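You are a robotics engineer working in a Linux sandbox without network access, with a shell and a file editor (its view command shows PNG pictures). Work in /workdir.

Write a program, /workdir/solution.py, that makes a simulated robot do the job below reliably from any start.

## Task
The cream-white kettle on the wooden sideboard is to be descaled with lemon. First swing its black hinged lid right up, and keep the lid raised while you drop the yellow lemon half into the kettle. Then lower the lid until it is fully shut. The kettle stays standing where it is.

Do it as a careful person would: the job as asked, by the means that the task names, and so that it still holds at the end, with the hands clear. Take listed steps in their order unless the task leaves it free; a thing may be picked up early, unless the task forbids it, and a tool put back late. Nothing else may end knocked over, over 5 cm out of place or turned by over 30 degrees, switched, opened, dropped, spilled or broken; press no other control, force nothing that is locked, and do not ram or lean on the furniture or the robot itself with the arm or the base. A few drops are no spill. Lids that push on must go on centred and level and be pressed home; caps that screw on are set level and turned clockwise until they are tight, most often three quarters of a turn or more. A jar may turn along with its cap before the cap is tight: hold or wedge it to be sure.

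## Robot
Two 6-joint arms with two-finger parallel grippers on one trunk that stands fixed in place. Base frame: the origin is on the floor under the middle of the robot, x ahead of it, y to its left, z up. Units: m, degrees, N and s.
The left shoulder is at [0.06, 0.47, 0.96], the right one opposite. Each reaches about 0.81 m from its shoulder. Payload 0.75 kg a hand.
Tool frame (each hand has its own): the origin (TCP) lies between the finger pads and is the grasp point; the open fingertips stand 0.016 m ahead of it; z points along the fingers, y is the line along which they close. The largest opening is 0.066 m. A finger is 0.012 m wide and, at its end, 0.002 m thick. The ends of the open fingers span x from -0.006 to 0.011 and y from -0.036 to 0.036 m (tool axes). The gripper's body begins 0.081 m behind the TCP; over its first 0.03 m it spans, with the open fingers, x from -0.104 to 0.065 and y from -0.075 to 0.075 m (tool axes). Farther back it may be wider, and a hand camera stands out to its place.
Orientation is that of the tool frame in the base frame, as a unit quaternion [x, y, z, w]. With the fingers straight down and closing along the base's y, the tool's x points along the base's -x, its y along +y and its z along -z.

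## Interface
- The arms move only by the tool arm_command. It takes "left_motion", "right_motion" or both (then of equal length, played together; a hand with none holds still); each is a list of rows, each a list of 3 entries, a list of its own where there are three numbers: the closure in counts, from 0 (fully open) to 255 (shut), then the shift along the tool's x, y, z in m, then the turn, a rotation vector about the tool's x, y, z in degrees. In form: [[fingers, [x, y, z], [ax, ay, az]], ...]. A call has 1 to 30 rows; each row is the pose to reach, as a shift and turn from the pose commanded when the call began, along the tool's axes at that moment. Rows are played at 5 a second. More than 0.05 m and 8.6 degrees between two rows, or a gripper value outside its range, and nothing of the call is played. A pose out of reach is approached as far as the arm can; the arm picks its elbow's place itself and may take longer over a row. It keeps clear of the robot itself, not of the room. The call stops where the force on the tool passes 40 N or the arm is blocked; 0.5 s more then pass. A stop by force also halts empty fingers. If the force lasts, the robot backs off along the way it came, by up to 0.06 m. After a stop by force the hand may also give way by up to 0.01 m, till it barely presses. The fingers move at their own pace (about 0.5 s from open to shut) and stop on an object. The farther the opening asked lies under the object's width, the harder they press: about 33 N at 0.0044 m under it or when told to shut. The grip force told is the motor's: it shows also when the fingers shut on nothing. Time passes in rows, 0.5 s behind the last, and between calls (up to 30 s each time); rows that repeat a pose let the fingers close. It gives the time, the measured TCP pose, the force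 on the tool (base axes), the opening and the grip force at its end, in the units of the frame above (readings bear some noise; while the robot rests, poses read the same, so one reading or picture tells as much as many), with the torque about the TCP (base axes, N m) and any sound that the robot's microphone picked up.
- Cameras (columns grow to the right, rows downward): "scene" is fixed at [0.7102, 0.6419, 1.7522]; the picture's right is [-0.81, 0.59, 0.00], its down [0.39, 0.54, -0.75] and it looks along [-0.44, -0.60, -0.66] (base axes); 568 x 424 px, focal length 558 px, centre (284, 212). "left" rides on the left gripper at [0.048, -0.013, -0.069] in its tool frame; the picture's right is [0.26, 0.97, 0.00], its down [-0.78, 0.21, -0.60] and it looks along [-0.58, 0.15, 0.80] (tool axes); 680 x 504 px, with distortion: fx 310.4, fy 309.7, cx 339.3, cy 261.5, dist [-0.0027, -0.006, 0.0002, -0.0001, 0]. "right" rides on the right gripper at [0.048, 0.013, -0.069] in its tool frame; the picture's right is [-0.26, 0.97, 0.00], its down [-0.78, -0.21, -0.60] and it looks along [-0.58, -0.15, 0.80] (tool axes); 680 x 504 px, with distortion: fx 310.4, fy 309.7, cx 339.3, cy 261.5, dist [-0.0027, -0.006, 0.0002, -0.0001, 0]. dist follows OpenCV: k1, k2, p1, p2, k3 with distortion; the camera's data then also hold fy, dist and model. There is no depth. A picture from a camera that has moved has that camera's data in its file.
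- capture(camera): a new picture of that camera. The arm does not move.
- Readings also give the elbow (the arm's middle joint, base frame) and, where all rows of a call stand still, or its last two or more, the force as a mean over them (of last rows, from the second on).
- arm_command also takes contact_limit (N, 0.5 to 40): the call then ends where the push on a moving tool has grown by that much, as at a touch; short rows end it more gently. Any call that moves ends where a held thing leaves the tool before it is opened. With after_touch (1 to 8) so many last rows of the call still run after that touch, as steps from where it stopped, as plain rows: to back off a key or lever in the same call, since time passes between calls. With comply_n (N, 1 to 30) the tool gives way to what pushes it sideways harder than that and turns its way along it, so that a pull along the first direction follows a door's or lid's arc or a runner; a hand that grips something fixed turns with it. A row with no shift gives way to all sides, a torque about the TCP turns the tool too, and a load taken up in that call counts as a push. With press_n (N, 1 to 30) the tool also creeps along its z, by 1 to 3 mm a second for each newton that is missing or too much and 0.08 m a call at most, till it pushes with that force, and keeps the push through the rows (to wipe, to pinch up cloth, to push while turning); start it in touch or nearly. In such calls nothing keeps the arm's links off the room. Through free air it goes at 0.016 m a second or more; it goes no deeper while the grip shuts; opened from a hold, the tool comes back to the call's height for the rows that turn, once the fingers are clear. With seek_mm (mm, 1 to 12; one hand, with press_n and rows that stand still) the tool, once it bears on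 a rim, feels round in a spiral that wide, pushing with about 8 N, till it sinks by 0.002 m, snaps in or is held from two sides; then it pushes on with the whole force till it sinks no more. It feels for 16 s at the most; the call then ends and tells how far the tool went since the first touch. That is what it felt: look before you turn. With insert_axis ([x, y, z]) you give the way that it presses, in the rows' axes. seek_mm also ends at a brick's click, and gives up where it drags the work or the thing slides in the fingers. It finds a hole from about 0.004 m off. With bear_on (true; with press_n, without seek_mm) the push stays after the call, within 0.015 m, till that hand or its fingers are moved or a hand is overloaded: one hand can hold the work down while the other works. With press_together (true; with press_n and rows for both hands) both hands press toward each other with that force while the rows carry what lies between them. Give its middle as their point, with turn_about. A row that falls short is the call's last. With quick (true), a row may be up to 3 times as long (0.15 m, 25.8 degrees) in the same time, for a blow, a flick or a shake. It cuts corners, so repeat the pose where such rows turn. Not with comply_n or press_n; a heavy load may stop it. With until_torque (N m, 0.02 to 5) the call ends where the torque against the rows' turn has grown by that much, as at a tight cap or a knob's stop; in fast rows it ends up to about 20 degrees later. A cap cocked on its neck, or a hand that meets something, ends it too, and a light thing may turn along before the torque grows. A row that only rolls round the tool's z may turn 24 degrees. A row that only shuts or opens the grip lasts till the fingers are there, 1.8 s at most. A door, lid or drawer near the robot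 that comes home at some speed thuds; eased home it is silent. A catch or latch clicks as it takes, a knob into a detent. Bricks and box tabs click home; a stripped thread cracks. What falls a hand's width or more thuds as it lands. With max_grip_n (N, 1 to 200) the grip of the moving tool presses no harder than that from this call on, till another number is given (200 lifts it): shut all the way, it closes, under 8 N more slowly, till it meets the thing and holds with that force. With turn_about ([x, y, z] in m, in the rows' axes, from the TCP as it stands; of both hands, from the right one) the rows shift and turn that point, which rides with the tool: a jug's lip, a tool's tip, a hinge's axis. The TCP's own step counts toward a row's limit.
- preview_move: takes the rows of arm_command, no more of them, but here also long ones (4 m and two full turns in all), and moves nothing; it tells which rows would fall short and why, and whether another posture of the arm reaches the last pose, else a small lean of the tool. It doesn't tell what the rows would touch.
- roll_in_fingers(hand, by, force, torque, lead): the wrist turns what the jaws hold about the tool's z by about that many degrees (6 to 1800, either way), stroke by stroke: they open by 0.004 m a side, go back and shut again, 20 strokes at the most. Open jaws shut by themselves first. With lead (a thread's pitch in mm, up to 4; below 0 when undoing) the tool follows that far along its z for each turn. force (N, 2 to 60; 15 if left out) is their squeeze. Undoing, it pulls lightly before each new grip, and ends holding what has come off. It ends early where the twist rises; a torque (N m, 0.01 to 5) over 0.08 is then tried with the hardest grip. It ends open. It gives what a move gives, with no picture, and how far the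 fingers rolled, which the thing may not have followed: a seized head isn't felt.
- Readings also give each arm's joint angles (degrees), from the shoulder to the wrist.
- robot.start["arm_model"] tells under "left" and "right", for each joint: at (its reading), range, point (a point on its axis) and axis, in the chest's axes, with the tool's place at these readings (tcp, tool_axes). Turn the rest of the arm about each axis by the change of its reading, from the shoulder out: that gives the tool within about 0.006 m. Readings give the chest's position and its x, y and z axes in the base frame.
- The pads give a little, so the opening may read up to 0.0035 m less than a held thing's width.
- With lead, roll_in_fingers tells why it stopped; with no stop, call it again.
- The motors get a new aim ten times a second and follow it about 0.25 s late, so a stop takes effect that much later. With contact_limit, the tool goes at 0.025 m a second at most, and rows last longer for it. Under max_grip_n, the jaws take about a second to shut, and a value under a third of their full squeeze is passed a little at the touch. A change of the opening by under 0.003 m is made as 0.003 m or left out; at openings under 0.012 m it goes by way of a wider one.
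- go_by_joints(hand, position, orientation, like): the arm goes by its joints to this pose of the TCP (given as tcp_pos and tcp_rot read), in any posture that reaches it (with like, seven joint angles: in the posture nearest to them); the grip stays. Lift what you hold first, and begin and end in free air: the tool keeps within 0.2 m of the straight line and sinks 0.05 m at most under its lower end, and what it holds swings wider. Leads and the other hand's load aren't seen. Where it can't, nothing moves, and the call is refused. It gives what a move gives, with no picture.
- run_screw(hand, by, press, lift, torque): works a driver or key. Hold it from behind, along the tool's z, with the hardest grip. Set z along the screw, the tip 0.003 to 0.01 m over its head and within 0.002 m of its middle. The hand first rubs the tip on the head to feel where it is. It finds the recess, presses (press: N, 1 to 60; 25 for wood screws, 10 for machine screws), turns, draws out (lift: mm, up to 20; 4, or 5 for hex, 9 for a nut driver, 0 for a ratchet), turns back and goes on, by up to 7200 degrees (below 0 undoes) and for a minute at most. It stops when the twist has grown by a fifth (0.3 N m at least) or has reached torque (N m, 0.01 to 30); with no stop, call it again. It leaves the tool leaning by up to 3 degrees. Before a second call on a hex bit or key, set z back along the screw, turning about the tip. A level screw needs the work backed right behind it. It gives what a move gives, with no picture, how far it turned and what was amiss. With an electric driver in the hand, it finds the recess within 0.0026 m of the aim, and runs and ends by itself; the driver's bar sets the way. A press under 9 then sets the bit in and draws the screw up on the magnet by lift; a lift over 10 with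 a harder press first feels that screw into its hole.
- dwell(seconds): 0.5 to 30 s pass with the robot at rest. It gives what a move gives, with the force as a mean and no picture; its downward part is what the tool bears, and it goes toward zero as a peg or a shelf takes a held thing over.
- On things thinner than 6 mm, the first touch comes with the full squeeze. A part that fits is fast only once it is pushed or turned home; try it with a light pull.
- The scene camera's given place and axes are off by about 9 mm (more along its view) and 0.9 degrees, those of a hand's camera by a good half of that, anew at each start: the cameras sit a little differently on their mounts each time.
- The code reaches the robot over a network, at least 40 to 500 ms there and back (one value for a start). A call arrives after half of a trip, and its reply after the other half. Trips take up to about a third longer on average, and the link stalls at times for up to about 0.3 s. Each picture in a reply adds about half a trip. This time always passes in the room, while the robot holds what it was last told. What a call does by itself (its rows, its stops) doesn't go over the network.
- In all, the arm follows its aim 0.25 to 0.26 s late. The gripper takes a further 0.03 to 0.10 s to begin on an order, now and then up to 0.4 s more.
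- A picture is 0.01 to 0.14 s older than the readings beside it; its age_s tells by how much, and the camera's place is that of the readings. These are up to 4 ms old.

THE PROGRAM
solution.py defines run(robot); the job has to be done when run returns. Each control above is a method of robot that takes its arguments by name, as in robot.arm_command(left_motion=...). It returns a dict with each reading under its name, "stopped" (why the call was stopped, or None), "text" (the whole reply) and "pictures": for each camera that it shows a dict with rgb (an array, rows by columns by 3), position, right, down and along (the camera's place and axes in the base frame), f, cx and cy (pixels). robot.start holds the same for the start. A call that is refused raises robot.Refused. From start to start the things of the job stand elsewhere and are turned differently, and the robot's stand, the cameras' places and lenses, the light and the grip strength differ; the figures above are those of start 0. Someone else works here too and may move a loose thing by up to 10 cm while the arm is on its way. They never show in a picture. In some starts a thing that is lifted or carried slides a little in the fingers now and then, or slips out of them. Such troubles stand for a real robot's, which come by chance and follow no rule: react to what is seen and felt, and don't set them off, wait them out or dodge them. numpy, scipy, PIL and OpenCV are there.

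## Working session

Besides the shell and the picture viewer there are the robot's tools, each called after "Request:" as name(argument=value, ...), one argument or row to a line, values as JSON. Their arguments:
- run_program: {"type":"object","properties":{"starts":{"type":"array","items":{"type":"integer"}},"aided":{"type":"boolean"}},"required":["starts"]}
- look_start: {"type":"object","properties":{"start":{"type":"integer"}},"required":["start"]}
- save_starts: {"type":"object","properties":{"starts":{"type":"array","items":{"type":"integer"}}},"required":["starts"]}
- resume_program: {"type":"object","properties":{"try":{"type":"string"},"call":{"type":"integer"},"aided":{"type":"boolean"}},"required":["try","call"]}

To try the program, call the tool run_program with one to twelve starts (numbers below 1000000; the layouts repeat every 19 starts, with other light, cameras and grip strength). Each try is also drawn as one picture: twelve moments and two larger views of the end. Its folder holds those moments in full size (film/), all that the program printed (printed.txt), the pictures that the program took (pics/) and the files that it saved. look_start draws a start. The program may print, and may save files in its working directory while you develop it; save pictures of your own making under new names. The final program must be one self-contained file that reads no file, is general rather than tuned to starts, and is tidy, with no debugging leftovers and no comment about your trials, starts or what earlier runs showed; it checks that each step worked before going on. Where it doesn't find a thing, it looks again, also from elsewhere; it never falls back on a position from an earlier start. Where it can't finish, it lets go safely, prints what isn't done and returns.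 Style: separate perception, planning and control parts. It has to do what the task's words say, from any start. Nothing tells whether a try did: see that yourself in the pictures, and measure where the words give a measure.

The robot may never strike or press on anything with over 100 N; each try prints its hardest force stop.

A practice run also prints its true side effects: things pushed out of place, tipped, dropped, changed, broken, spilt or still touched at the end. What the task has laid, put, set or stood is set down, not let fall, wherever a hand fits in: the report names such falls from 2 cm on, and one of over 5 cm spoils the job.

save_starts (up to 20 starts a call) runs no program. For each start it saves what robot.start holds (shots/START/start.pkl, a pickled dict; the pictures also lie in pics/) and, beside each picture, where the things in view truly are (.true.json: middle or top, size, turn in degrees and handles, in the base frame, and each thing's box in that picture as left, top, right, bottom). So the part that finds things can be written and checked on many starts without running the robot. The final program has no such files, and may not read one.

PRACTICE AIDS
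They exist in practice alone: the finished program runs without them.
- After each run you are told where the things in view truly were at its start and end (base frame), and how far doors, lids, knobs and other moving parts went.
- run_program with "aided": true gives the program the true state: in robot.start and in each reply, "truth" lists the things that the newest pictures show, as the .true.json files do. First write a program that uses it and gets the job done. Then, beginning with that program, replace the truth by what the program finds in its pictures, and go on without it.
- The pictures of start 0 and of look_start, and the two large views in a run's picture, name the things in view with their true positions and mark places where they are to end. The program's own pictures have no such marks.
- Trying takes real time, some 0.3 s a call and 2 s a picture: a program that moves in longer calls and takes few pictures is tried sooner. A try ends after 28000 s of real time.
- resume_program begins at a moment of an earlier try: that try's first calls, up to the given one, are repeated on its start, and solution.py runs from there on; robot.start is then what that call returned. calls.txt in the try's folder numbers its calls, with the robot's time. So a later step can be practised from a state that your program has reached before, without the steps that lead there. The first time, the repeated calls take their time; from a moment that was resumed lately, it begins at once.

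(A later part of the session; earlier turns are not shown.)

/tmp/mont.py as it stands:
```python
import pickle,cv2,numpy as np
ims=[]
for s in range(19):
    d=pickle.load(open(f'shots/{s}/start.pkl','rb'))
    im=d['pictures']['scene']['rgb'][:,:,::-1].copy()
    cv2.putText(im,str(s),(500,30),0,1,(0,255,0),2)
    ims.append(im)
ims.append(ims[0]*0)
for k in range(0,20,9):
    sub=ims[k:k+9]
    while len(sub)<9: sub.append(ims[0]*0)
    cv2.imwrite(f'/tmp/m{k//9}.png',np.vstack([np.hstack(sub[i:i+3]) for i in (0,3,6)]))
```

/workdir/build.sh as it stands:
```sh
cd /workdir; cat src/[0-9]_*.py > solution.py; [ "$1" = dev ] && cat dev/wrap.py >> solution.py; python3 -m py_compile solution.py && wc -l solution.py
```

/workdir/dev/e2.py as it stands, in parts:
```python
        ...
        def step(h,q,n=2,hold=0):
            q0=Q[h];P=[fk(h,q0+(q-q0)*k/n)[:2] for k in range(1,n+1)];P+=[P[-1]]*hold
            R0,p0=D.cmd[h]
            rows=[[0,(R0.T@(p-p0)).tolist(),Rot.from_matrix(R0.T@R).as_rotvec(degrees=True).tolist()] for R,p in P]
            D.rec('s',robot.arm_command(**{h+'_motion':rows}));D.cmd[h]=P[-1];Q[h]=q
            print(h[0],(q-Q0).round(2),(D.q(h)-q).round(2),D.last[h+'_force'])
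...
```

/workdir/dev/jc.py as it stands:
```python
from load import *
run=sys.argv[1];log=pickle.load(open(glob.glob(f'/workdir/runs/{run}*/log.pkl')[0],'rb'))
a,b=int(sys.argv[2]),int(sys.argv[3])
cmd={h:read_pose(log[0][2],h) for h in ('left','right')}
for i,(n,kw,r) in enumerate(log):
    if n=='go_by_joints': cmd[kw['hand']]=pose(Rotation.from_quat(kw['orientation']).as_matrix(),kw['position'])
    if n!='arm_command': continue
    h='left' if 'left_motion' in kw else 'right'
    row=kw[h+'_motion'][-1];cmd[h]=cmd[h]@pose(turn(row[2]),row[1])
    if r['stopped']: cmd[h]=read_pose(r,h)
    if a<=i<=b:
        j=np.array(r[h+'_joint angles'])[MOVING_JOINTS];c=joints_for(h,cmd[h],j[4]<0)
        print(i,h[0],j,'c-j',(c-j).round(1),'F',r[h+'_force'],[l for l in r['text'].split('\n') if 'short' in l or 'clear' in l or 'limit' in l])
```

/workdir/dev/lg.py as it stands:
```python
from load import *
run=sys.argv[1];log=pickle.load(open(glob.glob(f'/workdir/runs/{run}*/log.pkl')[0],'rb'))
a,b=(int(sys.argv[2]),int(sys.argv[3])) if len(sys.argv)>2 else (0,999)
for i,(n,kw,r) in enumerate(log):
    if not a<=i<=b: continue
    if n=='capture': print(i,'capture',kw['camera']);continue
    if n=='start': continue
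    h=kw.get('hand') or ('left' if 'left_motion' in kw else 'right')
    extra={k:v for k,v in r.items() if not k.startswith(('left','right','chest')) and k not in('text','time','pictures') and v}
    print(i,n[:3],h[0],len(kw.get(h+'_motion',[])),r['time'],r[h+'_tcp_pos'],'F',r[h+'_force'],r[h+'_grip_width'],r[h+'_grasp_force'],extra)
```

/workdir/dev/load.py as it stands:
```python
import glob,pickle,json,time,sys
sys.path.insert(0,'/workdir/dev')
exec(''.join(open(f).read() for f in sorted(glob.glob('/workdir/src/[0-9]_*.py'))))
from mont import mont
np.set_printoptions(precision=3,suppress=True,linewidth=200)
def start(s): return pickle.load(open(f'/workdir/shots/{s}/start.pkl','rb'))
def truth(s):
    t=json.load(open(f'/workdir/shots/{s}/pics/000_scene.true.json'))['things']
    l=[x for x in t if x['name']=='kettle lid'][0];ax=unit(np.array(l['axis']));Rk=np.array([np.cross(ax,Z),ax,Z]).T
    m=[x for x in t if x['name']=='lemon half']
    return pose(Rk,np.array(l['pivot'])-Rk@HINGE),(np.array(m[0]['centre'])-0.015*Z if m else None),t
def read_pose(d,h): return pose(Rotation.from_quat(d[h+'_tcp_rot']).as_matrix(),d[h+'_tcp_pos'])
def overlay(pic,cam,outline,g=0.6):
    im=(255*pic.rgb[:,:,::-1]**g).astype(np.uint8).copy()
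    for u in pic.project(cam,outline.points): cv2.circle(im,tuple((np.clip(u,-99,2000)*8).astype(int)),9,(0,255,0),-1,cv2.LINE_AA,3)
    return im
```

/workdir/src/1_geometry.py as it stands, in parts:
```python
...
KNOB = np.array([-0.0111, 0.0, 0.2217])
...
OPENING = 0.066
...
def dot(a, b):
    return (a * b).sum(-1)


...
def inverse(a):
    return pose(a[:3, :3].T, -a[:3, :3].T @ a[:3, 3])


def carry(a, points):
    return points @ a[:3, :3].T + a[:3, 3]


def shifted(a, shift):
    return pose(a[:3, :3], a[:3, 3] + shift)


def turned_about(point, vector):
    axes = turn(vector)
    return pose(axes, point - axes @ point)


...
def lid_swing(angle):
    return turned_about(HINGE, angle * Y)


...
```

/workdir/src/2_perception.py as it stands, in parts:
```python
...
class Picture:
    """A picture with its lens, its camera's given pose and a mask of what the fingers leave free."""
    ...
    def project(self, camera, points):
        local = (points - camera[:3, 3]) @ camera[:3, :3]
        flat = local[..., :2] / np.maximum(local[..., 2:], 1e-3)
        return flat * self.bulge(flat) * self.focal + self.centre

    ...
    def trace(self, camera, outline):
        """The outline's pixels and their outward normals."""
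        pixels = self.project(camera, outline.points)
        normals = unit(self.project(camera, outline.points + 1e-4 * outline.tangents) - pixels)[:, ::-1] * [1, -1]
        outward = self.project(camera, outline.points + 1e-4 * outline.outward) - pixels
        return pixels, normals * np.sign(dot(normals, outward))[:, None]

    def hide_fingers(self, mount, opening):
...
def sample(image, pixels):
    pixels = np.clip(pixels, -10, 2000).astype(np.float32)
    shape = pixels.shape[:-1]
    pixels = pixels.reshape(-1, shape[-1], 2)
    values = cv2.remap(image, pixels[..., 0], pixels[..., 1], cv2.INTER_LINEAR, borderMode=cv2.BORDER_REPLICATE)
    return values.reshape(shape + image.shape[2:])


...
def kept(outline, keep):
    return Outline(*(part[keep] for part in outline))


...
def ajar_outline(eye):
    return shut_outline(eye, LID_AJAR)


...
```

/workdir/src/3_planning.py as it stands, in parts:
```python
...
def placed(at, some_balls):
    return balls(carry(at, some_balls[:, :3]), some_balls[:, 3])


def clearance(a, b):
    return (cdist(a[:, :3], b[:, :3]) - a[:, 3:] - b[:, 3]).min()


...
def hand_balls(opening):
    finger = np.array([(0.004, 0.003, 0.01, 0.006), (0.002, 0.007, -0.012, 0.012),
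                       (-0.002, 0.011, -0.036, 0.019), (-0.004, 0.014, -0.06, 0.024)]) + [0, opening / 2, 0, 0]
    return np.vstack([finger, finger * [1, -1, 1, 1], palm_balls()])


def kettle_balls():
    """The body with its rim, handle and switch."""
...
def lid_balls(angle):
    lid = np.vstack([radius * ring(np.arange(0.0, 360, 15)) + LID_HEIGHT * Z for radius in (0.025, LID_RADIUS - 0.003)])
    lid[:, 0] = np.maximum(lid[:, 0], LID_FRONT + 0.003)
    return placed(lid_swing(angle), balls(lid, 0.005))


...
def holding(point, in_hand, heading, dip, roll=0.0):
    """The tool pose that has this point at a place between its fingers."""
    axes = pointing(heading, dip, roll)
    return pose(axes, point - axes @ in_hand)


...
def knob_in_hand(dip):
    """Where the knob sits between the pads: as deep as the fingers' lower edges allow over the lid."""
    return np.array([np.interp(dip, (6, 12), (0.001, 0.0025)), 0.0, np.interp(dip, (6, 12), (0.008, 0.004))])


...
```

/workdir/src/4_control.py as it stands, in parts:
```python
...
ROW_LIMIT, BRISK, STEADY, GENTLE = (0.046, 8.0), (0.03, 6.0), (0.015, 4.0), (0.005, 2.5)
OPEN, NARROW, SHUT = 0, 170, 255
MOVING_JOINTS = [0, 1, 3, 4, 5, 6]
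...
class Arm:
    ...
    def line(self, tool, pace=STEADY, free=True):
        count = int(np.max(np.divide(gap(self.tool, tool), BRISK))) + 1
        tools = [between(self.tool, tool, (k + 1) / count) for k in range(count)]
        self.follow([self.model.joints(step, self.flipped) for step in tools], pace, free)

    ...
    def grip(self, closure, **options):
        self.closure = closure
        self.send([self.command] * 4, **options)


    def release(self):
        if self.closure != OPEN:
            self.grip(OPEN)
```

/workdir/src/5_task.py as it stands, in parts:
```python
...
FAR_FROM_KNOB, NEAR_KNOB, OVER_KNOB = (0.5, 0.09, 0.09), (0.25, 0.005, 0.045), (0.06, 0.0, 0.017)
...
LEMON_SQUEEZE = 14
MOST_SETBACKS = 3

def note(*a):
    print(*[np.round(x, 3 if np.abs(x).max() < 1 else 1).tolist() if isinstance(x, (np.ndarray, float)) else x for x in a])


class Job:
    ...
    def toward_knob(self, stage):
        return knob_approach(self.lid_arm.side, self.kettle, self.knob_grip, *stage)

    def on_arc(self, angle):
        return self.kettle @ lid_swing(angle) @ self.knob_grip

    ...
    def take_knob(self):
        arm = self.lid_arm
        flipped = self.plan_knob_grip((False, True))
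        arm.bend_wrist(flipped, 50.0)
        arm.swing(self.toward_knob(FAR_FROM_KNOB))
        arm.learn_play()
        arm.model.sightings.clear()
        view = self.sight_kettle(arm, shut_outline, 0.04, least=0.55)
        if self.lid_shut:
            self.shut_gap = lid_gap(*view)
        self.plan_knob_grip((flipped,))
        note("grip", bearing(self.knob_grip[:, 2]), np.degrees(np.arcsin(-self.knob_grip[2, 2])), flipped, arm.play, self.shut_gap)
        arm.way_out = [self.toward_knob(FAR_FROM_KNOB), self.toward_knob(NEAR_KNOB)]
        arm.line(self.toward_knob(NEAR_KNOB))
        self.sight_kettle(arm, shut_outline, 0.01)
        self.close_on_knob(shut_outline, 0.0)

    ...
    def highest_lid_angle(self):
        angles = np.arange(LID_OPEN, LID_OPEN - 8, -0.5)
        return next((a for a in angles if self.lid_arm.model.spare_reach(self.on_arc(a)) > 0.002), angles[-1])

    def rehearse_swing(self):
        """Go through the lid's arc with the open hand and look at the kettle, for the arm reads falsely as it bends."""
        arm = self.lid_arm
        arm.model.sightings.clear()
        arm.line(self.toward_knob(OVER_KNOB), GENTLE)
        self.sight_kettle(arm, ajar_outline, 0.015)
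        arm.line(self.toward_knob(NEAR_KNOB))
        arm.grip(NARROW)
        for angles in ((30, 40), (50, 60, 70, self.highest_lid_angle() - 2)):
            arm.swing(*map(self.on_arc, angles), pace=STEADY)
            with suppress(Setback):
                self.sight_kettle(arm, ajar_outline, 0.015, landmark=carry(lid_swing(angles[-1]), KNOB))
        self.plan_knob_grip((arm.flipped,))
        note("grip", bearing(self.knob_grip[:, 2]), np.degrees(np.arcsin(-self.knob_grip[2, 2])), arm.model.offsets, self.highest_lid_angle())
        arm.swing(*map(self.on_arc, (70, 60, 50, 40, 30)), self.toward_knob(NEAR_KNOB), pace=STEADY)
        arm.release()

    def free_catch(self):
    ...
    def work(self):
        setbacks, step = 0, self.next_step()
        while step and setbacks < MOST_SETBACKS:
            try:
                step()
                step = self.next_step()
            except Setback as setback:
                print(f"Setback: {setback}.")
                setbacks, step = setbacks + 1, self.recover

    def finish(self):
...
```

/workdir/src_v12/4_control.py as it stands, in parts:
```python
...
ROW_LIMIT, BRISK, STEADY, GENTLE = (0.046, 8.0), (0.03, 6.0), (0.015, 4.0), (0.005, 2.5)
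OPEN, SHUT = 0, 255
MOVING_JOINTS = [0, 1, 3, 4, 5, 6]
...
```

```bash
cd /workdir; cat dev/mont.py | head -20; python3 dev/jc.py 015_start1 38 62 | grep ' r '; ls runs/015_start1; cd dev; python3 -c "
from mont import mont
import cv2,glob
f=sorted(glob.glob('/workdir/runs/015_start1/fit*.jpg'))
ims=[cv2.resize(cv2.imread(f[i]),(510,378)) for i in (4,5,6,7,8,9)]
import numpy as np
cv2.imwrite('/tmp/m.png',np.vstack([np.hstack(ims[:3]),np.hstack(ims[3:])]))"
```

```text
import sys,cv2,numpy as np
def mont(ims,cols=3,scale=1.0,out='/tmp/m.png',gamma=1.0):
    h=max(i.shape[0] for i in ims);w=max(i.shape[1] for i in ims)
    ims=[cv2.copyMakeBorder(i,0,h-i.shape[0],0,w-i.shape[1],0) for i in ims]
    while len(ims)%cols: ims.append(ims[0]*0)
    M=np.vstack([np.hstack(ims[i:i+cols]) for i in range(0,len(ims),cols)])
    if gamma!=1: M=(255*(M/255.)**gamma).astype(np.uint8)
    if scale!=1: M=cv2.resize(M,None,fx=scale,fy=scale,interpolation=cv2.INTER_AREA if scale<1 else cv2.INTER_CUBIC)
    cv2.imwrite(out,M)
if __name__=='__main__':
    cols,scale,g=int(sys.argv[1]),float(sys.argv[2]),float(sys.argv[3])
    ims=[]
    for f in sys.argv[4:]:
        i=cv2.imread(f);cv2.putText(i,f.split('/')[-1][:-4],(5,20),0,0.7,(0,255,0),2);ims.append(i)
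    mont(ims,cols,scale,gamma=g)
40 r [  38.1    2.3  106.6  -61.   -24.  -120.2] c-j [ 0.1 -1.8  0.   0.7 -0.2 -0.6] F [13.0, 9.1, 1.0] []
42 r [  39.    -0.7  104.4  -67.4  -19.6 -113.5] c-j [ 0.  -1.8 -0.8 -0.1 -0.2  0.3] F [1.5, 1.0, -4.4] []
43 r [  39.    -0.8  104.3  -67.8  -19.8 -113.1] c-j [ 0.  -1.7 -0.7  0.3 -0.  -0.1] F [2.8, 1.8, -5.8] []
44 r [  31.3    9.5   81.8 -118.5  -42.6  -28.4] c-j [-0.2 -0.2 -1.1  0.1 -0.2  0.3] F [-15.2, -8.2, -5.9] []
46 r [  25.    35.4   35.1 -119.9  -75.1   20.7] c-j [-0.3  0.  -1.5  0.7 -0.5  0.3] F [-27.7, -11.2, -14.2] []
48 r [ 33.6   4.2  96.9 -83.9 -32.9 -85.5] c-j [ 0.2 -2.  -0.2  0.1  0.3  0.4] F [15.1, 8.1, 2.6] []
49 r [  36.     0.6  103.3  -71.6  -26.  -108.7] c-j [ 0.3 -2.  -0.   0.8  0.  -0.6] F [14.6, 8.2, 1.3] []
50 r [  36.1    0.5  103.3  -71.8  -25.9 -108.5] c-j [ 0.2 -1.9 -0.   1.  -0.1 -0.8] F [11.4, 6.5, -1.2] []
51 r [  35.3    3.   104.8  -67.   -31.3 -116.2] c-j [-0.3 -0.1 -0.2 -0.3 -0.3  0.3] F [0.8, 2.8, 6.4] []
53 r [  34.3    5.1  104.9  -70.9  -33.5 -112.2] c-j [-0.1 -0.1 -0.3  0.3 -0.3  0.2] F [-3.0, -0.6, 3.8] []
54 r [  35.1    4.3  105.   -68.7  -32.1 -114.4] c-j [ 0.2 -2.1 -0.4  0.3  0.3 -0.4] F [7.5, 3.7, -4.5] []
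55 r [  34.7    5.   104.6  -69.5  -33.4 -112.7] c-j [-0.4 -0.1 -1.  -0.2 -0.5  0.6] F [-12.2, -6.0, -2.4] []
56 r [  35.2    4.2  104.5  -68.   -32.1 -115.7] c-j [ 0.1 -2.  -0.8 -0.4  0.3  0.9] F [7.2, 1.6, -4.0] []
57 r [  34.2    5.1  104.8  -69.7  -33.9 -112.5] c-j [-0.1 -0.1 -0.1 -0.1 -0.1  0.8] F [1.8, 3.5, 4.6] []
58 r [  35.     4.2  104.5  -69.3  -32.  -114.4] c-j [ 0.3 -2.  -0.8  0.9  0.3 -0.4] F [1.6, -1.3, -7.6] []
59 r [  34.5    5.1  104.6  -70.3  -33.5 -111.5] c-j [-0.1 -0.1  0.1  0.5 -0.3 -0.1] F [1.0, 2.1, 6.2] []
60 r [  34.4    5.1  104.8  -69.8  -33.6 -111.9] c-j [-0.  -0.1 -0.1  0.  -0.2  0.3] F [1.8, 2.9, 5.8] []
61 r [ 32.5   6.5  94.  -94.2 -36.3 -69.2] c-j [-0.3 -0.1 -1.1  0.3 -0.5  0.3] F [-13.8, -5.1, -5.7] []
62 r [  29.5   12.2   79.6 -108.5  -47.1  -35.1] c-j [-0.3 -0.1 -1.2  0.2 -0.4  0.4] F [-15.5, -6.7, -8.2] []
calls.txt
film
film.png
fit00.jpg
fit01.jpg
fit02.jpg
fit03.jpg
fit04.jpg
fit05.jpg
fit06.jpg
fit07.jpg
fit08.jpg
fit09.jpg
fit10.jpg
fit11.jpg
fit12.jpg
fit13.jpg
fit14.jpg
log.pkl
pics
printed.txt
solution.py
```

View /tmp/m.png

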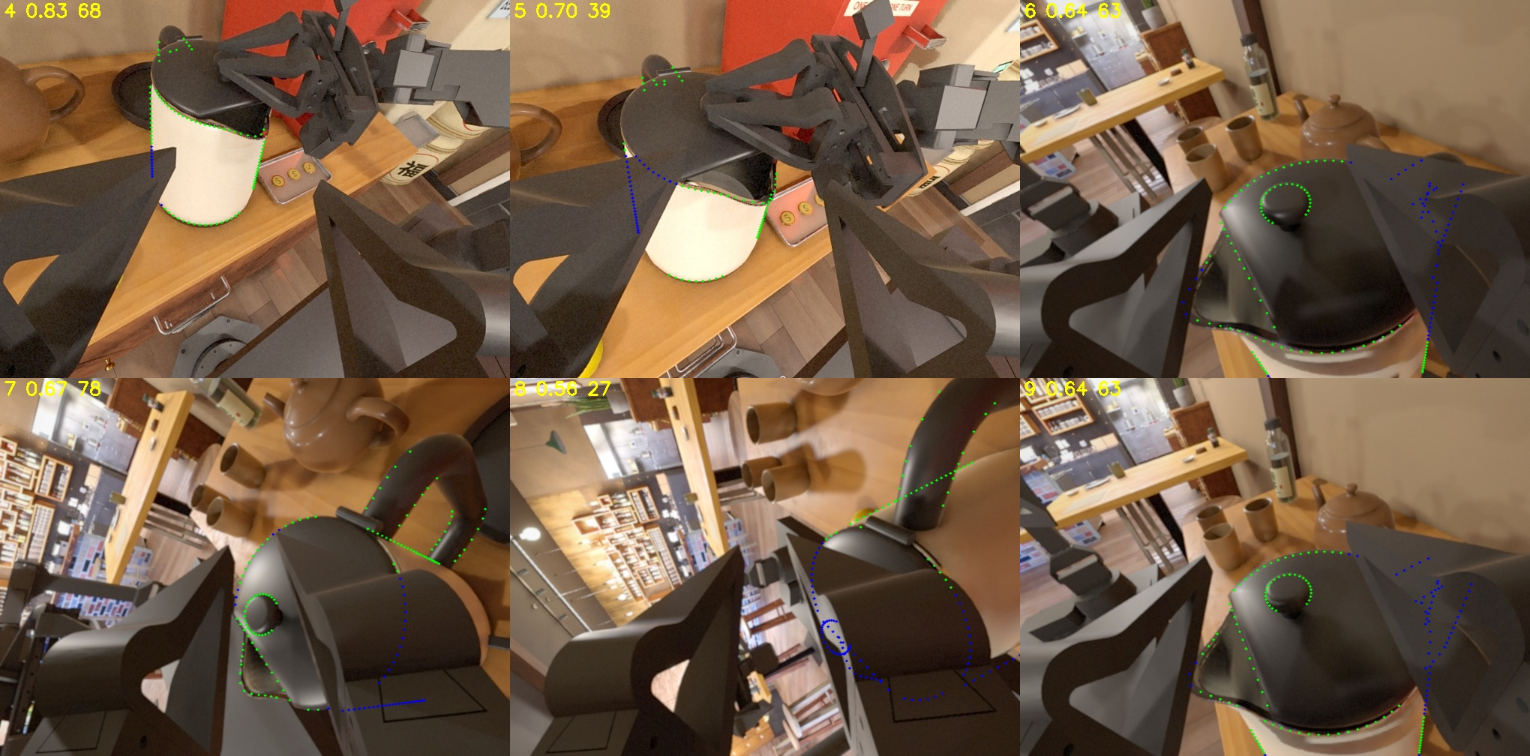

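```bash
cd /workdir/dev; cat > tv.py <<'E'
from tc import *
d=start(1);data=d['pictures']['right'];mount=inverse(read_pose(d,'right'))@Picture(data).pose
pic=Picture(data);pic.hide_fingers(mount,OPENING)
ob=np.vstack([kettle_balls(),lid_balls(3)])
def sigma(T,lm):
    cam=T@mount;o=ajar_outline(cam[:3,3]);o=kept(o,sample(pic.free,pic.project(cam,o.points))>0.5)
    o=kept(o,o.step.any(1)|(np.arange(len(o.step))%2==0))
    if len(o.points)<5: return 0,99,99
    px,n=pic.trace(cam,o);J=[]
    for k in range(6):
        e=np.zeros(6);e[k]=1
        c=shifted(turned_about(lm,e[3:]*0.01)@cam,e[:3]*1e-5);J.append(dot(pic.project(c,o.points)-px,n)/0.01)
    J=np.array(J).T/2.0;C=np.linalg.inv(J.T@J+np.diag([1/400]*3+[1/9]*3))
    return len(px),np.sqrt(np.trace(C[:3,:3])),np.sqrt(np.trace(C[3:,3:]))
for h,dip in ((64,6),(90,12),(104,6),(118,10)):
    g=holding(KNOB,knob_in_hand(dip),h,dip)
    for a in (40,70,80):
        out=[]
        for s in ((0,0,0),(0,0,.015),(-.025,0,.015),(-.025,-.015,.015),(-.04,-.015,.02),(-.05,-.02,.03),(-.07,-.03,.03)):
            T=shifted(lid_swing(a)@g,s);n,sp,sr=sigma(T,carry(lid_swing(a),KNOB)+s)
            out.append('%3d %.1f %.1f c%2d'%(n,sp,sr,1000*clearance(placed(T,hand_balls(OPENING)),ob)))
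        print(h,a,' | '.join(out))
E
python3 tv.py
```

```text
64 40  73 0.9 0.5 c29 |  69 1.1 0.6 c44 |  61 1.0 0.5 c41 |  73 1.0 0.4 c45 |  76 0.8 0.4 c48 |  77 0.9 0.4 c58 |  82 1.0 0.5 c59
64 70  81 1.2 0.6 c39 |  77 1.4 0.6 c53 |  79 1.0 0.6 c49 |  87 1.1 0.6 c49 |  74 1.2 0.6 c53 |  56 1.9 0.9 c63 |  40 2.1 1.4 c62
64 80  81 1.3 0.6 c41 |  75 1.7 0.7 c54 |  75 1.1 0.6 c47 |  84 1.1 0.6 c48 |  66 1.3 0.7 c52 |  37 4.0 2.6 c61 |  30 3.0 3.0 c60
90 40  51 0.9 0.8 c18 |  47 1.2 0.9 c32 |  45 1.1 0.8 c27 |  57 1.1 0.8 c29 |  37 1.6 1.1 c33 |  25 5.4 2.6 c42 |  24 2.4 1.6 c44
90 70  45 1.9 0.8 c25 |  41 2.4 1.1 c37 |  40 1.6 1.0 c28 |  42 1.8 1.1 c31 |  20 7.5 3.5 c32 |  13 15.7 4.8 c42 |  18 9.2 3.3 c42
90 80  47 1.7 0.8 c27 |  39 2.5 1.1 c38 |  23 2.5 1.8 c27 |  25 2.8 1.7 c30 |  12 14.6 4.5 c31 |  14 15.4 4.7 c39 |  18 10.2 3.3 c40
104 40  43 1.0 0.9 c11 |  39 2.3 1.1 c25 |  35 1.8 1.0 c15 |  43 1.2 0.9 c20 |  31 1.6 1.0 c21 |  19 3.8 2.0 c30 |  12 11.1 4.2 c32
104 70  37 3.9 1.3 c18 |  35 3.8 1.2 c27 |  28 3.6 1.2 c12 |  34 1.8 1.0 c20 |  18 4.0 1.7 c17 |   5 22.2 5.0 c26 |   8 21.9 4.9 c28
104 80  35 4.2 1.3 c19 |  30 4.3 1.4 c27 |  20 6.2 1.8 c11 |  24 2.4 1.3 c19 |   7 20.5 5.0 c16 |   7 21.5 4.9 c24 |   9 21.5 4.8 c25
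118 40  43 1.0 1.0 c 9 |  39 2.1 1.0 c21 |  35 1.8 1.0 c 9 |  35 1.7 1.0 c13 |  27 2.5 1.2 c13 |  19 7.0 3.2 c22 |   5 12.1 4.8 c22
118 70  35 3.8 1.3 c11 |  32 3.9 1.3 c21 |  30 2.7 1.2 c 2 |  25 4.7 1.3 c 9 |  15 8.8 2.2 c 5 |   0 99.0 99.0 c12 |   0 99.0 99.0 c12
118 80  32 4.3 1.5 c 8 |  28 4.1 1.5 c19 |  21 4.4 1.9 c 0 |  18 8.7 2.0 c 7 |   5 20.9 4.3 c 1 |   0 99.0 99.0 c 9 |   0 99.0 99.0 c 8
```

```bash
cd /workdir; python3 dev/jc.py 015_start1 63 100 | grep ' r '; python3 - <<'E'
p='src/5_task.py';s=open(p).read()
s=s.replace('''        arm.grip(NARROW)
''','')
s=s.replace('''self.toward_knob(NEAR_KNOB), pace=STEADY)
        arm.release()
''','''self.toward_knob(NEAR_KNOB), pace=STEADY)
''')
s=s.replace('''        arm = self.lid_arm
        arm.model.sightings.clear()
        arm.line(self.toward_knob(OVER_KNOB), GENTLE)''','''        def over_arc(angle):
            return shifted(self.on_arc(angle), 0.006 * Z)

        arm = self.lid_arm
        arm.model.sightings.clear()
        arm.line(self.toward_knob(OVER_KNOB), GENTLE)''')
s=s.replace('map(self.on_arc,','map(over_arc,').replace('self.highest_lid_angle() - 2)','self.highest_lid_angle() - 3)')
open(p,'w').write(s)
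p='src/4_control.py';s=open(p).read()
s=s.replace('OPEN, NARROW, SHUT = 0, 170, 255','OPEN, SHUT = 0, 255')
open(p,'w').write(s)
E
```

```text
63 r [  26.5   21.8   61.5 -113.9  -60.4   -7.7] c-j [-0.3 -0.1 -1.3  0.3 -0.3  0.1] F [-19.4, -7.2, -8.7] []
64 r [  23.9   37.1   35.1 -114.2  -74.7   19. ] c-j [-0.3 -0.3 -1.2  0.6  0.2  0.4] F [-29.4, -11.1, -14.9] []
94 r [  26.3   22.    61.4 -113.2  -60.5   -8.7] c-j [ 0.1 -1.8 -0.1 -0.4 -0.1  1.1] F [22.9, 10.7, 10.4] []
95 r [  29.3   12.2   79.5 -108.4  -47.3  -35.6] c-j [ 0.1 -1.6  0.1  0.1 -0.1  0.9] F [17.4, 7.6, 8.1] []
96 r [ 32.    6.6  93.9 -94.1 -36.9 -68.9] c-j [ 0.3 -1.6  0.2  0.2  0.1  0. ] F [13.3, 4.7, 5.4] []
97 r [  34.2    5.   105.1  -69.4  -33.7 -111.5] c-j [ 0.3 -1.5 -0.1  0.  -0.2 -0.7] F [11.9, 6.2, 2.1] []
98 r [  34.5    5.1  106.5  -63.8  -34.3 -120.2] c-j [ 0.3  0.1  0.2 -0.5 -0.3 -0.9] F [4.9, 3.2, 9.9] []
99 r [  34.7    5.4  107.9  -59.   -35.5 -129. ] c-j [ 0.4  0.2  0.3 -0.6 -0.2 -0.7] F [8.2, 5.7, 10.6] []
100 r [  34.8    5.7  109.   -55.   -36.9 -135.4] c-j [ 0.4  0.5  0.6 -0.3 -0.4 -2.4] F [6.4, 2.6, 15.9] []
```

```bash
cd /workdir; python3 - <<'E'
p='src/5_task.py';s=open(p).read()
s=s.replace('''    print(*[np.round(x, 3 if np.abs(x).max() < 1 else 1).tolist() if isinstance(x, (np.ndarray, float)) else x for x in a])''','''    print(*[np.round(x, 3 if np.abs(x).max() < 1 else 1).tolist() if isinstance(x, (np.ndarray, float)) else x for x in a], file=open("notes.txt", "a"))''')
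s=s.replace('''                print(f"Setback: {setback}.")
                setbacks''','''                print(f"Setback: {setback}.")
                note("SETBACK", str(setback)[:70])
                setbacks''')
s=s.replace('MOST_SETBACKS = 3','MOST_SETBACKS = 5')
open(p,'w').write(s)
E
sh build.sh dev
```

```text
1506 solution.py
```

Request:
run_program(
  starts=[19,22,26,36],
)

```text
start 19: the program ran to its end; ended at 280 s after 143 calls; force stops 0; side effects: none; picture: runs/016_start19/film.png
truly, at the start (base frame, m): kettle lid middle [0.483, -0.011, 1.099], turned to -0.0 degrees (shut 0.0, open 82.0); lemon half middle [0.433, 0.156, 0.915], turned -135.0 degrees; kettle middle [0.511, -0.012, 0.998], turned 0.0 degrees; tea cup middle [0.45, 0.488, 0.944], turned 0.0 degrees; tea cup middle [0.45, 0.368, 0.944], turned 5.0 degrees; capsule knob middle [0.56, -0.46, 1.02], turned to -0.0 degrees (shut 0.0, open 360.0); toy capsule middle [0.613, -0.451, 1.182], turned -1.0 degrees; toy capsule middle [0.612, -0.514, 1.182], turned 2.0 degrees; toy capsule middle [0.612, -0.39, 1.182], turned 0.0 degrees; beer ticket key middle [0.486, -0.755, 1.17], slid to -0.0 (shut 0.0, open 0.004); toy capsule middle [0.612, -0.327, 1.182], turned 7.0 degrees; tea cup middle [0.56, 0.418, 0.944], turned 0.0 degrees; brass token middle [0.43, -0.26, 0.905], turned -160.0 degrees; edamame ticket key middle [0.486, -0.755, 1.27], slid to -0.0 (shut 0.0, open 0.004); toy capsule middle [0.67, -0.45, 1.182], turned -3.0 degrees; toy capsule middle [0.671, -0.513, 1.182], turned 3.0 degrees
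truly, at the end (base frame, m): kettle lid middle [0.482, -0.012, 1.099], turned to -0.0 degrees (shut 0.0, open 82.0); kettle middle [0.51, -0.012, 0.998], turned 0.0 degrees; tea cup middle [0.45, 0.368, 0.944], turned 5.0 degrees; tea cup middle [0.45, 0.488, 0.944], turned 0.0 degrees
truly, parts that move: kettle lid turns from 0 (shut) to 82 (open) degrees: -0 at the start, -0 to 82 on the way, -0 at the end; capsule knob turns from 0 (shut) to 360 (open) degrees: -0 at the start, -0 to -0 on the way, -0 at the end; beer ticket key slides from 0 (shut) to 4 (open) mm: -0 at the start, -0 to -0 on the way, -0 at the end; edamame ticket key slides from 0 (shut) to 4 (open) mm: -0 at the start, -0 to -0 on the way, -0 at the end; candle drawer slides from 0 (shut) to 320 (open) mm: 0 at the start, 0 to 0 on the way, 0 at the end; kettle switch turns from 0 (shut) to 14 (open) degrees: -0 at the start, -0 to -0 on the way, 0 at the end; guest stick drawer slides from 0 (shut) to 320 (open) mm: 0 at the start, 0 to 0 on the way, 0 at the end
Setback: the right arm was stopped: stopped in row 3 (right hand): the held thing left the tool; the commanded pose is now the measured one.

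start 22: the program ran to its end; ended at 197 s after 103 calls; force stops 0; side effects: none; picture: runs/016_start22/film.png
truly, at the start (base frame, m): kettle lid middle [0.425, 0.059, 1.099], turned to -0.0 degrees (shut 0.0, open 82.0); lemon half middle [0.373, 0.294, 0.915], turned -118.0 degrees; kettle middle [0.417, 0.031, 0.998], turned -104.0 degrees; tea cup middle [0.4, 0.497, 0.944], turned 5.0 degrees; capsule knob middle [0.51, -0.46, 1.02], turned to -0.0 degrees (shut 0.0, open 360.0); toy capsule middle [0.563, -0.451, 1.182], turned -1.0 degrees; toy capsule middle [0.562, -0.514, 1.182], turned 2.0 degrees; toy capsule middle [0.562, -0.39, 1.182], turned 0.0 degrees; tea cup middle [0.4, 0.617, 0.944], turned 0.0 degrees; toy capsule middle [0.562, -0.327, 1.182], turned 7.0 degrees; tea cup middle [0.51, 0.547, 0.944], turned 0.0 degrees; toy capsule middle [0.621, -0.513, 1.182], turned 3.0 degrees; toy capsule middle [0.62, -0.39, 1.182], turned -4.0 degrees; brass token middle [0.38, -0.26, 0.905], turned -160.0 degrees; green tea bottle cap middle [0.64, 0.52, 1.111], turned -90.0 degrees; toy capsule middle [0.622, -0.326, 1.182], turned -1.0 degrees
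truly, at the end (base frame, m): kettle lid middle [0.425, 0.057, 1.099], turned to -0.0 degrees (shut 0.0, open 82.0); kettle middle [0.417, 0.03, 0.998], turned -105.0 degrees; tea cup middle [0.4, 0.497, 0.944], turned 5.0 degrees; toy capsule middle [0.563, -0.451, 1.182], turned -1.0 degrees; toy capsule middle [0.562, -0.514, 1.182], turned 2.0 degrees; toy capsule middle [0.562, -0.39, 1.182], turned 0.0 degrees
truly, parts that move: kettle lid turns from 0 (shut) to 82 (open) degrees: -0 at the start, -0 to 82 on the way, -0 at the end; capsule knob turns from 0 (shut) to 360 (open) degrees: -0 at the start, -0 to -0 on the way, -0 at the end; kettle switch turns from 0 (shut) to 14 (open) degrees: -0 at the start, -0 to -0 on the way, 0 at the end; candle drawer slides from 0 (shut) to 320 (open) mm: 0 at the start, 0 to 0 on the way, 0 at the end; guest stick drawer slides from 0 (shut) to 320 (open) mm: 0 at the start, 0 to 0 on the way, 0 at the end

start 26: the program ran to its end; ended at 201 s after 97 calls; force stops 0; side effects: none; picture: runs/016_start26/film.png
truly, at the start (base frame, m): kettle lid middle [0.433, 0.064, 1.099], turned to -0.0 degrees (shut 0.0, open 82.0); lemon half middle [0.427, 0.239, 0.915], turned 103.0 degrees; kettle middle [0.461, 0.063, 0.998], turned 0.0 degrees; tea cup middle [0.4, 0.443, 0.944], turned 5.0 degrees; capsule knob middle [0.51, -0.46, 1.02], turned to -0.0 degrees (shut 0.0, open 360.0); tea cup middle [0.4, 0.563, 0.944], turned 0.0 degrees; toy capsule middle [0.563, -0.451, 1.182], turned -1.0 degrees; toy capsule middle [0.562, -0.514, 1.182], turned 2.0 degrees; toy capsule middle [0.562, -0.39, 1.182], turned 0.0 degrees; toy capsule middle [0.562, -0.327, 1.182], turned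 7.0 degrees; tea cup middle [0.51, 0.493, 0.944], turned 0.0 degrees; beer ticket key middle [0.436, -0.755, 1.17], slid to -0.0 (shut 0.0, open 0.004); toy capsule middle [0.62, -0.45, 1.182], turned -3.0 degrees; toy capsule middle [0.621, -0.513, 1.182], turned 3.0 degrees; toy capsule middle [0.62, -0.39, 1.182], turned -4.0 degrees; brass token middle [0.38, -0.26, 0.905], turned -160.0 degrees
truly, at the end (base frame, m): kettle lid middle [0.435, 0.063, 1.099], turned to -0.0 degrees (shut 0.0, open 82.0); kettle middle [0.463, 0.063, 0.998], turned 1.0 degrees; tea cup middle [0.4, 0.443, 0.944], turned 5.0 degrees; tea cup middle [0.4, 0.563, 0.944], turned 0.0 degrees
truly, parts that move: kettle lid turns from 0 (shut) to 82 (open) degrees: -0 at the start, -0 to 82 on the way, -0 at the end; capsule knob turns from 0 (shut) to 360 (open) degrees: -0 at the start, -0 to -0 on the way, -0 at the end; beer ticket key slides from 0 (shut) to 4 (open) mm: -0 at the start, -0 to -0 on the way, -0 at the end; candle drawer slides from 0 (shut) to 320 (open) mm: 0 at the start, 0 to 0 on the way, 0 at the end; kettle switch turns from 0 (shut) to 14 (open) degrees: -0 at the start, -0 to -0 on the way, 0 at the end; guest stick drawer slides from 0 (shut) to 320 (open) mm: 0 at the start, 0 to 0 on the way, 0 at the end

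start 36: the program ran to its end; ended at 206 s after 107 calls; force stops 0; side effects: none; picture: runs/016_start36/film.png
truly, at the start (base frame, m): kettle lid middle [0.486, 0.031, 1.099], turned to -0.0 degrees (shut 0.0, open 82.0); lemon half middle [0.443, 0.239, 0.915], turned 54.0 degrees; kettle middle [0.477, 0.004, 0.998], turned -109.0 degrees; tea cup middle [0.45, 0.434, 0.944], turned 5.0 degrees; tea cup middle [0.45, 0.554, 0.944], turned 0.0 degrees; capsule knob middle [0.56, -0.51, 1.02], turned to -0.0 degrees (shut 0.0, open 360.0); toy capsule middle [0.612, -0.44, 1.182], turned 0.0 degrees; toy capsule middle [0.613, -0.501, 1.182], turned -1.0 degrees; brass token middle [0.43, -0.31, 0.905], turned -160.0 degrees; toy capsule middle [0.612, -0.377, 1.182], turned 7.0 degrees; toy capsule middle [0.612, -0.564, 1.182], turned 2.0 degrees; tea cup middle [0.56, 0.484, 0.944], turned 0.0 degrees; brass token middle [0.43, -0.27, 0.905], turned 73.0 degrees; token tray middle [0.43, -0.27, 0.906], turned 0.0 degrees; brass token middle [0.43, -0.23, 0.905], turned -92.0 degrees; toy capsule middle [0.67, -0.44, 1.182], turned -4.0 degrees
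truly, at the end (base frame, m): kettle lid middle [0.486, 0.03, 1.099], turned to -0.0 degrees (shut 0.0, open 82.0); kettle middle [0.476, 0.003, 0.998], turned -110.0 degrees; tea cup middle [0.45, 0.434, 0.944], turned 5.0 degrees; toy capsule middle [0.613, -0.501, 1.182], turned -1.0 degrees; toy capsule middle [0.612, -0.44, 1.182], turned 0.0 degrees
truly, parts that move: kettle lid turns from 0 (shut) to 82 (open) degrees: -0 at the start, -0 to 82 on the way, -0 at the end; capsule knob turns from 0 (shut) to 360 (open) degrees: -0 at the start, -0 to -0 on the way, -0 at the end; kettle switch turns from 0 (shut) to 14 (open) degrees: -0 at the start, -0 to -0 on the way, 0 at the end; guest stick drawer slides from 0 (shut) to 320 (open) mm: 0 at the start, 0 to 0 on the way, 0 at the end; candle drawer slides from 0 (shut) to 320 (open) mm: 0 at the start, 0 to 0 on the way, 0 at the end
```

```bash
cd /workdir; cat runs/016_start19/notes.txt; for s in 22 26 36; do echo == $s; grep -E '^(catch|spout|SETB|ajar|grip|lid 82|lid 8|knob|dropped)' runs/016_start$s/notes.txt; done
```

```text
kettle [0.482, 0.002] 0.225 0.739
lemons [0.44, 0.157, 0.884, 0.891]
sight right 0.8 162 [20.7, 8.6, 0.4] 3.3
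grip 106.0 6.0 True [0.15, 0.9, 0.45, 0.3, 0.15, 0.0] -0.25
sight right 0.89 74 [-0.6, 0.9, 2.2] 1.4
sight right 0.8 55 [-1.2, 0.2, 1.4] 0.941
ease [-0.5, 0.9, -1.9] 0.156
ease [1.2, -1.0, 0.7] 0.186
ease [-0.889, 0.771, -0.141] 0.36
knob 0.023 [-0.6, 1.1, 0.5]
sight left 0.82 60 [-4.1, 4.3, 0.6] 3.3
sight left 0.76 35 [0.4, -2.3, 0.6] 2.4
ease [0.994, 0.888, -0.064] 0.361
spout [0.43, 0.126, 0.335]
catch 4 0.7 0.023 [0.0, 0.0, 1.0] 8 [1.0, 1.0, 0.0]
catch 8 2.4 0.022 [0.0, -0.0, 1.0] 28 [1.0, 1.0, -1.0]
SETBACK the right arm was stopped: stopped in row 3 (right hand): the held thi
kettle [0.482, 0.002] 0.137 0.754
lemons [0.445, 0.151, 0.872, 0.495]
sight right 0.87 134 [-0.7, 0.7, -1.3] 1.2
grip 106.0 6.0 True [0.081, 0.817, 0.423, 0.041, 0.139, 0.15] -0.25
sight right 0.9 78 [-0.5, 1.0, 2.0] 1.3
sight right 0.71 48 [-0.6, -1.6, 1.5] 1.2
ease [-0.021, 0.281, 0.158] 0.27
knob 0.023 [0.039, 0.281, 0.429]
sight left 0.87 62 [0.5, 3.6, 0.2] 0.813
sight left 0.74 35 [-0.9, -2.3, -0.7] 1.8
ease [0.146, 0.185, 0.575] 0.212
spout [1.8, 1.6, 0.5]
catch 4 0.9 0.023 [0.0, 0.0, 0.0] 27 [0.0, -0.0, 0.0]
catch 8 5.2 0.022 [0.0, -0.0, 0.0] 27 [-1.0, -0.0, 0.0]
catch 12 9.6 0.022 [-0.0, 0.0, 0.0] 29 [-1.0, 0.0, 0.0]
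catch 16 13.4 0.022 [0.0, 0.0, 0.0] 28 [-1.0, 0.0, 0.0]
lid 5.4 3.8 0.022 [0.0, -0.0, 0.6] [0.4, 0.7, 1.9] 25
sight right 0.62 47 [0.045, -0.114, -0.438] 0.541
sight right 0.6 35 [-2.1, 2.6, 0.2] 1.1
sight right 0.71 35 [-1.9, 0.6, 4.5] 2.5
grip 110.0 6.0 [0.4, 0.1, -1.6, -0.0, 1.4, -2.1] 82.0
sight right 0.73 55 [1.5, -0.9, -1.6] 2.2
ease [0.247, -0.026, 0.199] 0.204
knob 0.023 [-0.383, -0.26, 0.764]
lid 22.7 21.9 0.023 [0.3, -0.8, 0.3] [0.5, -0.1, 0.5] 22
lid 42.4 41.9 0.023 [0.1, -0.3, -0.1] [0.3, -0.1, 0.8] 31
lid 62.2 61.4 0.023 [0.2, -0.1, 0.6] [0.4, -0.1, 1.2] 33
lid 82.0 81.4 0.023 [-0.2, 1.3, 0.8] [0.4, -0.2, 0.6] 13
sight left 0.73 113 [-2.0, 3.6, 2.6] 2.4
lemons [0.425, 0.17, 0.897, 0.956]
lemons [0.426, 0.169, 0.902, 0.94]
lemons [0.426, 0.168, 0.903, 0.726]
ease [-0.386, 0.357, -0.007] 0.298
lemon width 0.054
ease [3.5, -0.7, -7.7] 0.875
ease [-0.7, 0.3, -2.6] 0.273
lemon width 0.053
dropped ['thud']
lemons
lemons
lid 62.2 62.2 0.023 [0.1, -0.1, 0.3] [0.9, 0.1, 0.6] 28
lid 42.4 43.3 0.023 [-0.0, -0.5, -0.9] [0.9, 0.1, -0.0] 27
lid 22.7 23.3 0.023 [0.1, -0.7, -0.2] [0.7, 0.4, -0.4] 27
lid 2.9 4.0 0.023 [0.5, -1.4, 0.2] [0.3, 0.2, -1.2] 22
catch -1 2.0 0.023 [0.0, -1.0, 0.0] 26 
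catch -5 1.8 0.023 [0.0, -1.0, -1.0] 31 
catch -9 1.1 0.022 [0.0, -1.0, -1.0] 32 
catch -13 0.6 0.022 [1.0, -3.0, -1.0] 31 
catch -17 -0.1 0.022 [0.0, -3.0, -3.0] 31 
lid 0.0 0.2 0.023 [0.5, -0.9, 0.7] [0.5, -0.3, -1.8] 14
sight right 0.84 144 [0.9, 0.6, -4.7] 1.8
ajar 0.25 ['click']
== 22
grip 118.0 10.0 False [0.15, 1.0, 0.35, 0.0, 0.2, 0.2] 2.5
knob 0.023 [0.2, -0.529, -0.177]
spout [0.7, -0.8, -3.8]
catch 4 0.3 0.023 [-0.0, 1.0, 0.0] 35 [0.0, 0.0, 0.0]
catch 8 3.8 0.023 [-0.0, 1.0, -0.0] 31 [0.0, 0.0, -0.0]
catch 12 8.7 0.023 [-0.0, 2.0, 1.0] 26 [1.0, 0.0, -0.0]
catch 16 13.7 0.023 [-1.0, 2.0, 0.0] 32 [1.0, 0.0, -0.0]
grip 118.0 10.0 [1.7, -0.9, 1.3, 0.2, -1.8, 1.2] 82.0
knob 0.023 [0.182, -0.078, -0.598]
lid 82.0 82.7 0.023 [0.7, -0.6, 1.5] [-0.3, -0.2, -1.2] 7
dropped ['thud']
catch -1 2.1 0.023 [-0.0, 1.0, 1.0] 20 
catch -5 0.8 0.023 [0.0, 1.0, 1.0] 29 
catch -9 0.6 0.022 [0.0, 1.0, 1.0] 29 
catch -13 0.4 0.022 [0.0, 2.0, 1.0] 14 
catch -17 0.1 0.022 [0.0, 2.0, 1.0] 19 
catch -21 -1.2 0.022 [0.0, 2.0, 1.0] 23 
ajar 1.0 ['click']
== 26
grip 104.0 6.0 True [0.1, 1.1, 0.5, 0.0, 0.1, 0.2] -0.5
knob 0.023 [-0.066, 0.024, -0.189]
spout [3.1, 1.6, -2.9]
catch 4 1.1 0.022 [-0.0, 1.0, -0.0] 36 [-0.0, -0.0, -1.0]
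catch 8 4.8 0.022 [-0.0, 0.0, 0.0] 34 [-0.0, -0.0, -0.0]
catch 12 8.4 0.022 [-0.0, 0.0, 0.0] 20 [-0.0, -0.0, -0.0]
catch 16 14.4 0.022 [-0.0, 0.0, 0.0] 25 [-0.0, -0.0, -0.0]
grip 104.0 6.0 [-0.5, 0.7, -1.5, -3.5, 0.5, -0.3] 80.0
knob 0.023 [-0.408, 0.717, -0.705]
lid 82.0 81.3 0.023 [-0.2, 0.4, -0.4] [0.2, -0.2, 0.5] 31
dropped ['thud']
catch -1 0.5 0.023 [-0.0, -0.0, -1.0] 32 
ajar 0.0 ['click']
== 36
grip 118.0 10.0 False [0.1, 1.1, 0.2, 0.0, 0.0, 0.2] 3.5
knob 0.023 [-2.0, 0.3, 1.7]
spout [1.5, -0.1, -1.9]
catch 4 1.4 0.023 [-0.0, -0.0, -1.0] 32 [-0.0, 0.0, 1.0]
catch 8 1.8 0.023 [-1.0, -0.0, -2.0] 36 [-1.0, -1.0, 1.0]
catch 12 7.7 0.023 [-0.0, 0.0, -1.0] 29 [0.0, 0.0, -0.0]
catch 16 11.5 0.023 [-1.0, 0.0, -1.0] 31 [0.0, 0.0, -0.0]
grip 118.0 10.0 [0.0, -0.6, 0.8, 2.0, -0.2, 1.6] 82.0
knob 0.023 [0.244, -0.123, -0.108]
lid 82.0 81.6 0.023 [0.7, -1.1, 1.3] [-0.1, 0.5, 0.6] 6
dropped ['thud']
catch -1 1.9 0.023 [0.0, 0.0, 1.0] 30 
catch -5 0.8 0.023 [0.0, -0.0, 0.0] 30 
catch -9 0.7 0.022 [1.0, 0.0, 1.0] 24 
catch -13 -1.4 0.022 [0.0, 1.0, 1.0] 23 
ajar -0.25 ['click']
```

```bash
cd /workdir; python3 dev/lg.py 016_start19 30 42 | cut -c1-260
```

```text
30 arm l 4 57.7 [0.3883, 0.0229, 1.1464] F [-6.2, 12.6, -4.8] 0.0 18.4 {}
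31 arm l 11 60.5 [0.4192, 0.002, 1.1193] F [-9.4, 13.5, -2.2] 0.0 18.3 {}
32 arm l 7 62.5 [0.4195, 0.0017, 1.1049] F [2.8, -9.4, 13.6] 0.0 18.7 {}
33 arm r 3 63.7 [0.4536, -0.0183, 1.1198] F [-7.1, -3.5, -1.8] 0.0226 25.3 {}
34 arm r 3 64.8 [0.454, -0.0184, 1.1219] F [-24.2, -13.3, -6.6] 0.0215 25.0 {}
35 arm r 3 66.3 [0.4606, -0.0211, 1.1301] F [3.9, 2.5, 1.1] 0.0 18.0 {'stopped': 'stopped in row 3 (right hand): the held thing left the tool; the commanded pose is now the measured one', 'stopped in row 3 (right hand)': 'the held thing left the tool; the comm
36 arm l 3 67.5 [0.416, 0.001, 1.1372] F [1.1, -0.2, -7.6] 0.0 18.5 {}
37 arm l 5 69.1 [0.3858, 0.0244, 1.1441] F [9.9, -15.0, 1.0] 0.0 18.5 {}
38 arm l 7 71.1 [0.3355, 0.06, 1.1737] F [7.8, -15.1, 3.8] 0.0 18.6 {}
39 arm l 4 72.8 [0.3343, 0.061, 1.1732] F [3.9, -14.9, 4.5] 0.066 0.0 {}
40 arm l 19 77.4 [0.3358, 0.4583, 1.4933] F [0.8, -2.5, -3.3] 0.066 0.1 {}
41 arm r 4 79.2 [0.4606, -0.0213, 1.1288] F [0.2, -0.6, -0.6] 0.0657 0.1 {}
42 arm r 9 81.6 [0.4484, -0.0251, 1.1775] F [18.6, 11.1, 3.3] 0.0657 0.0 {}
```

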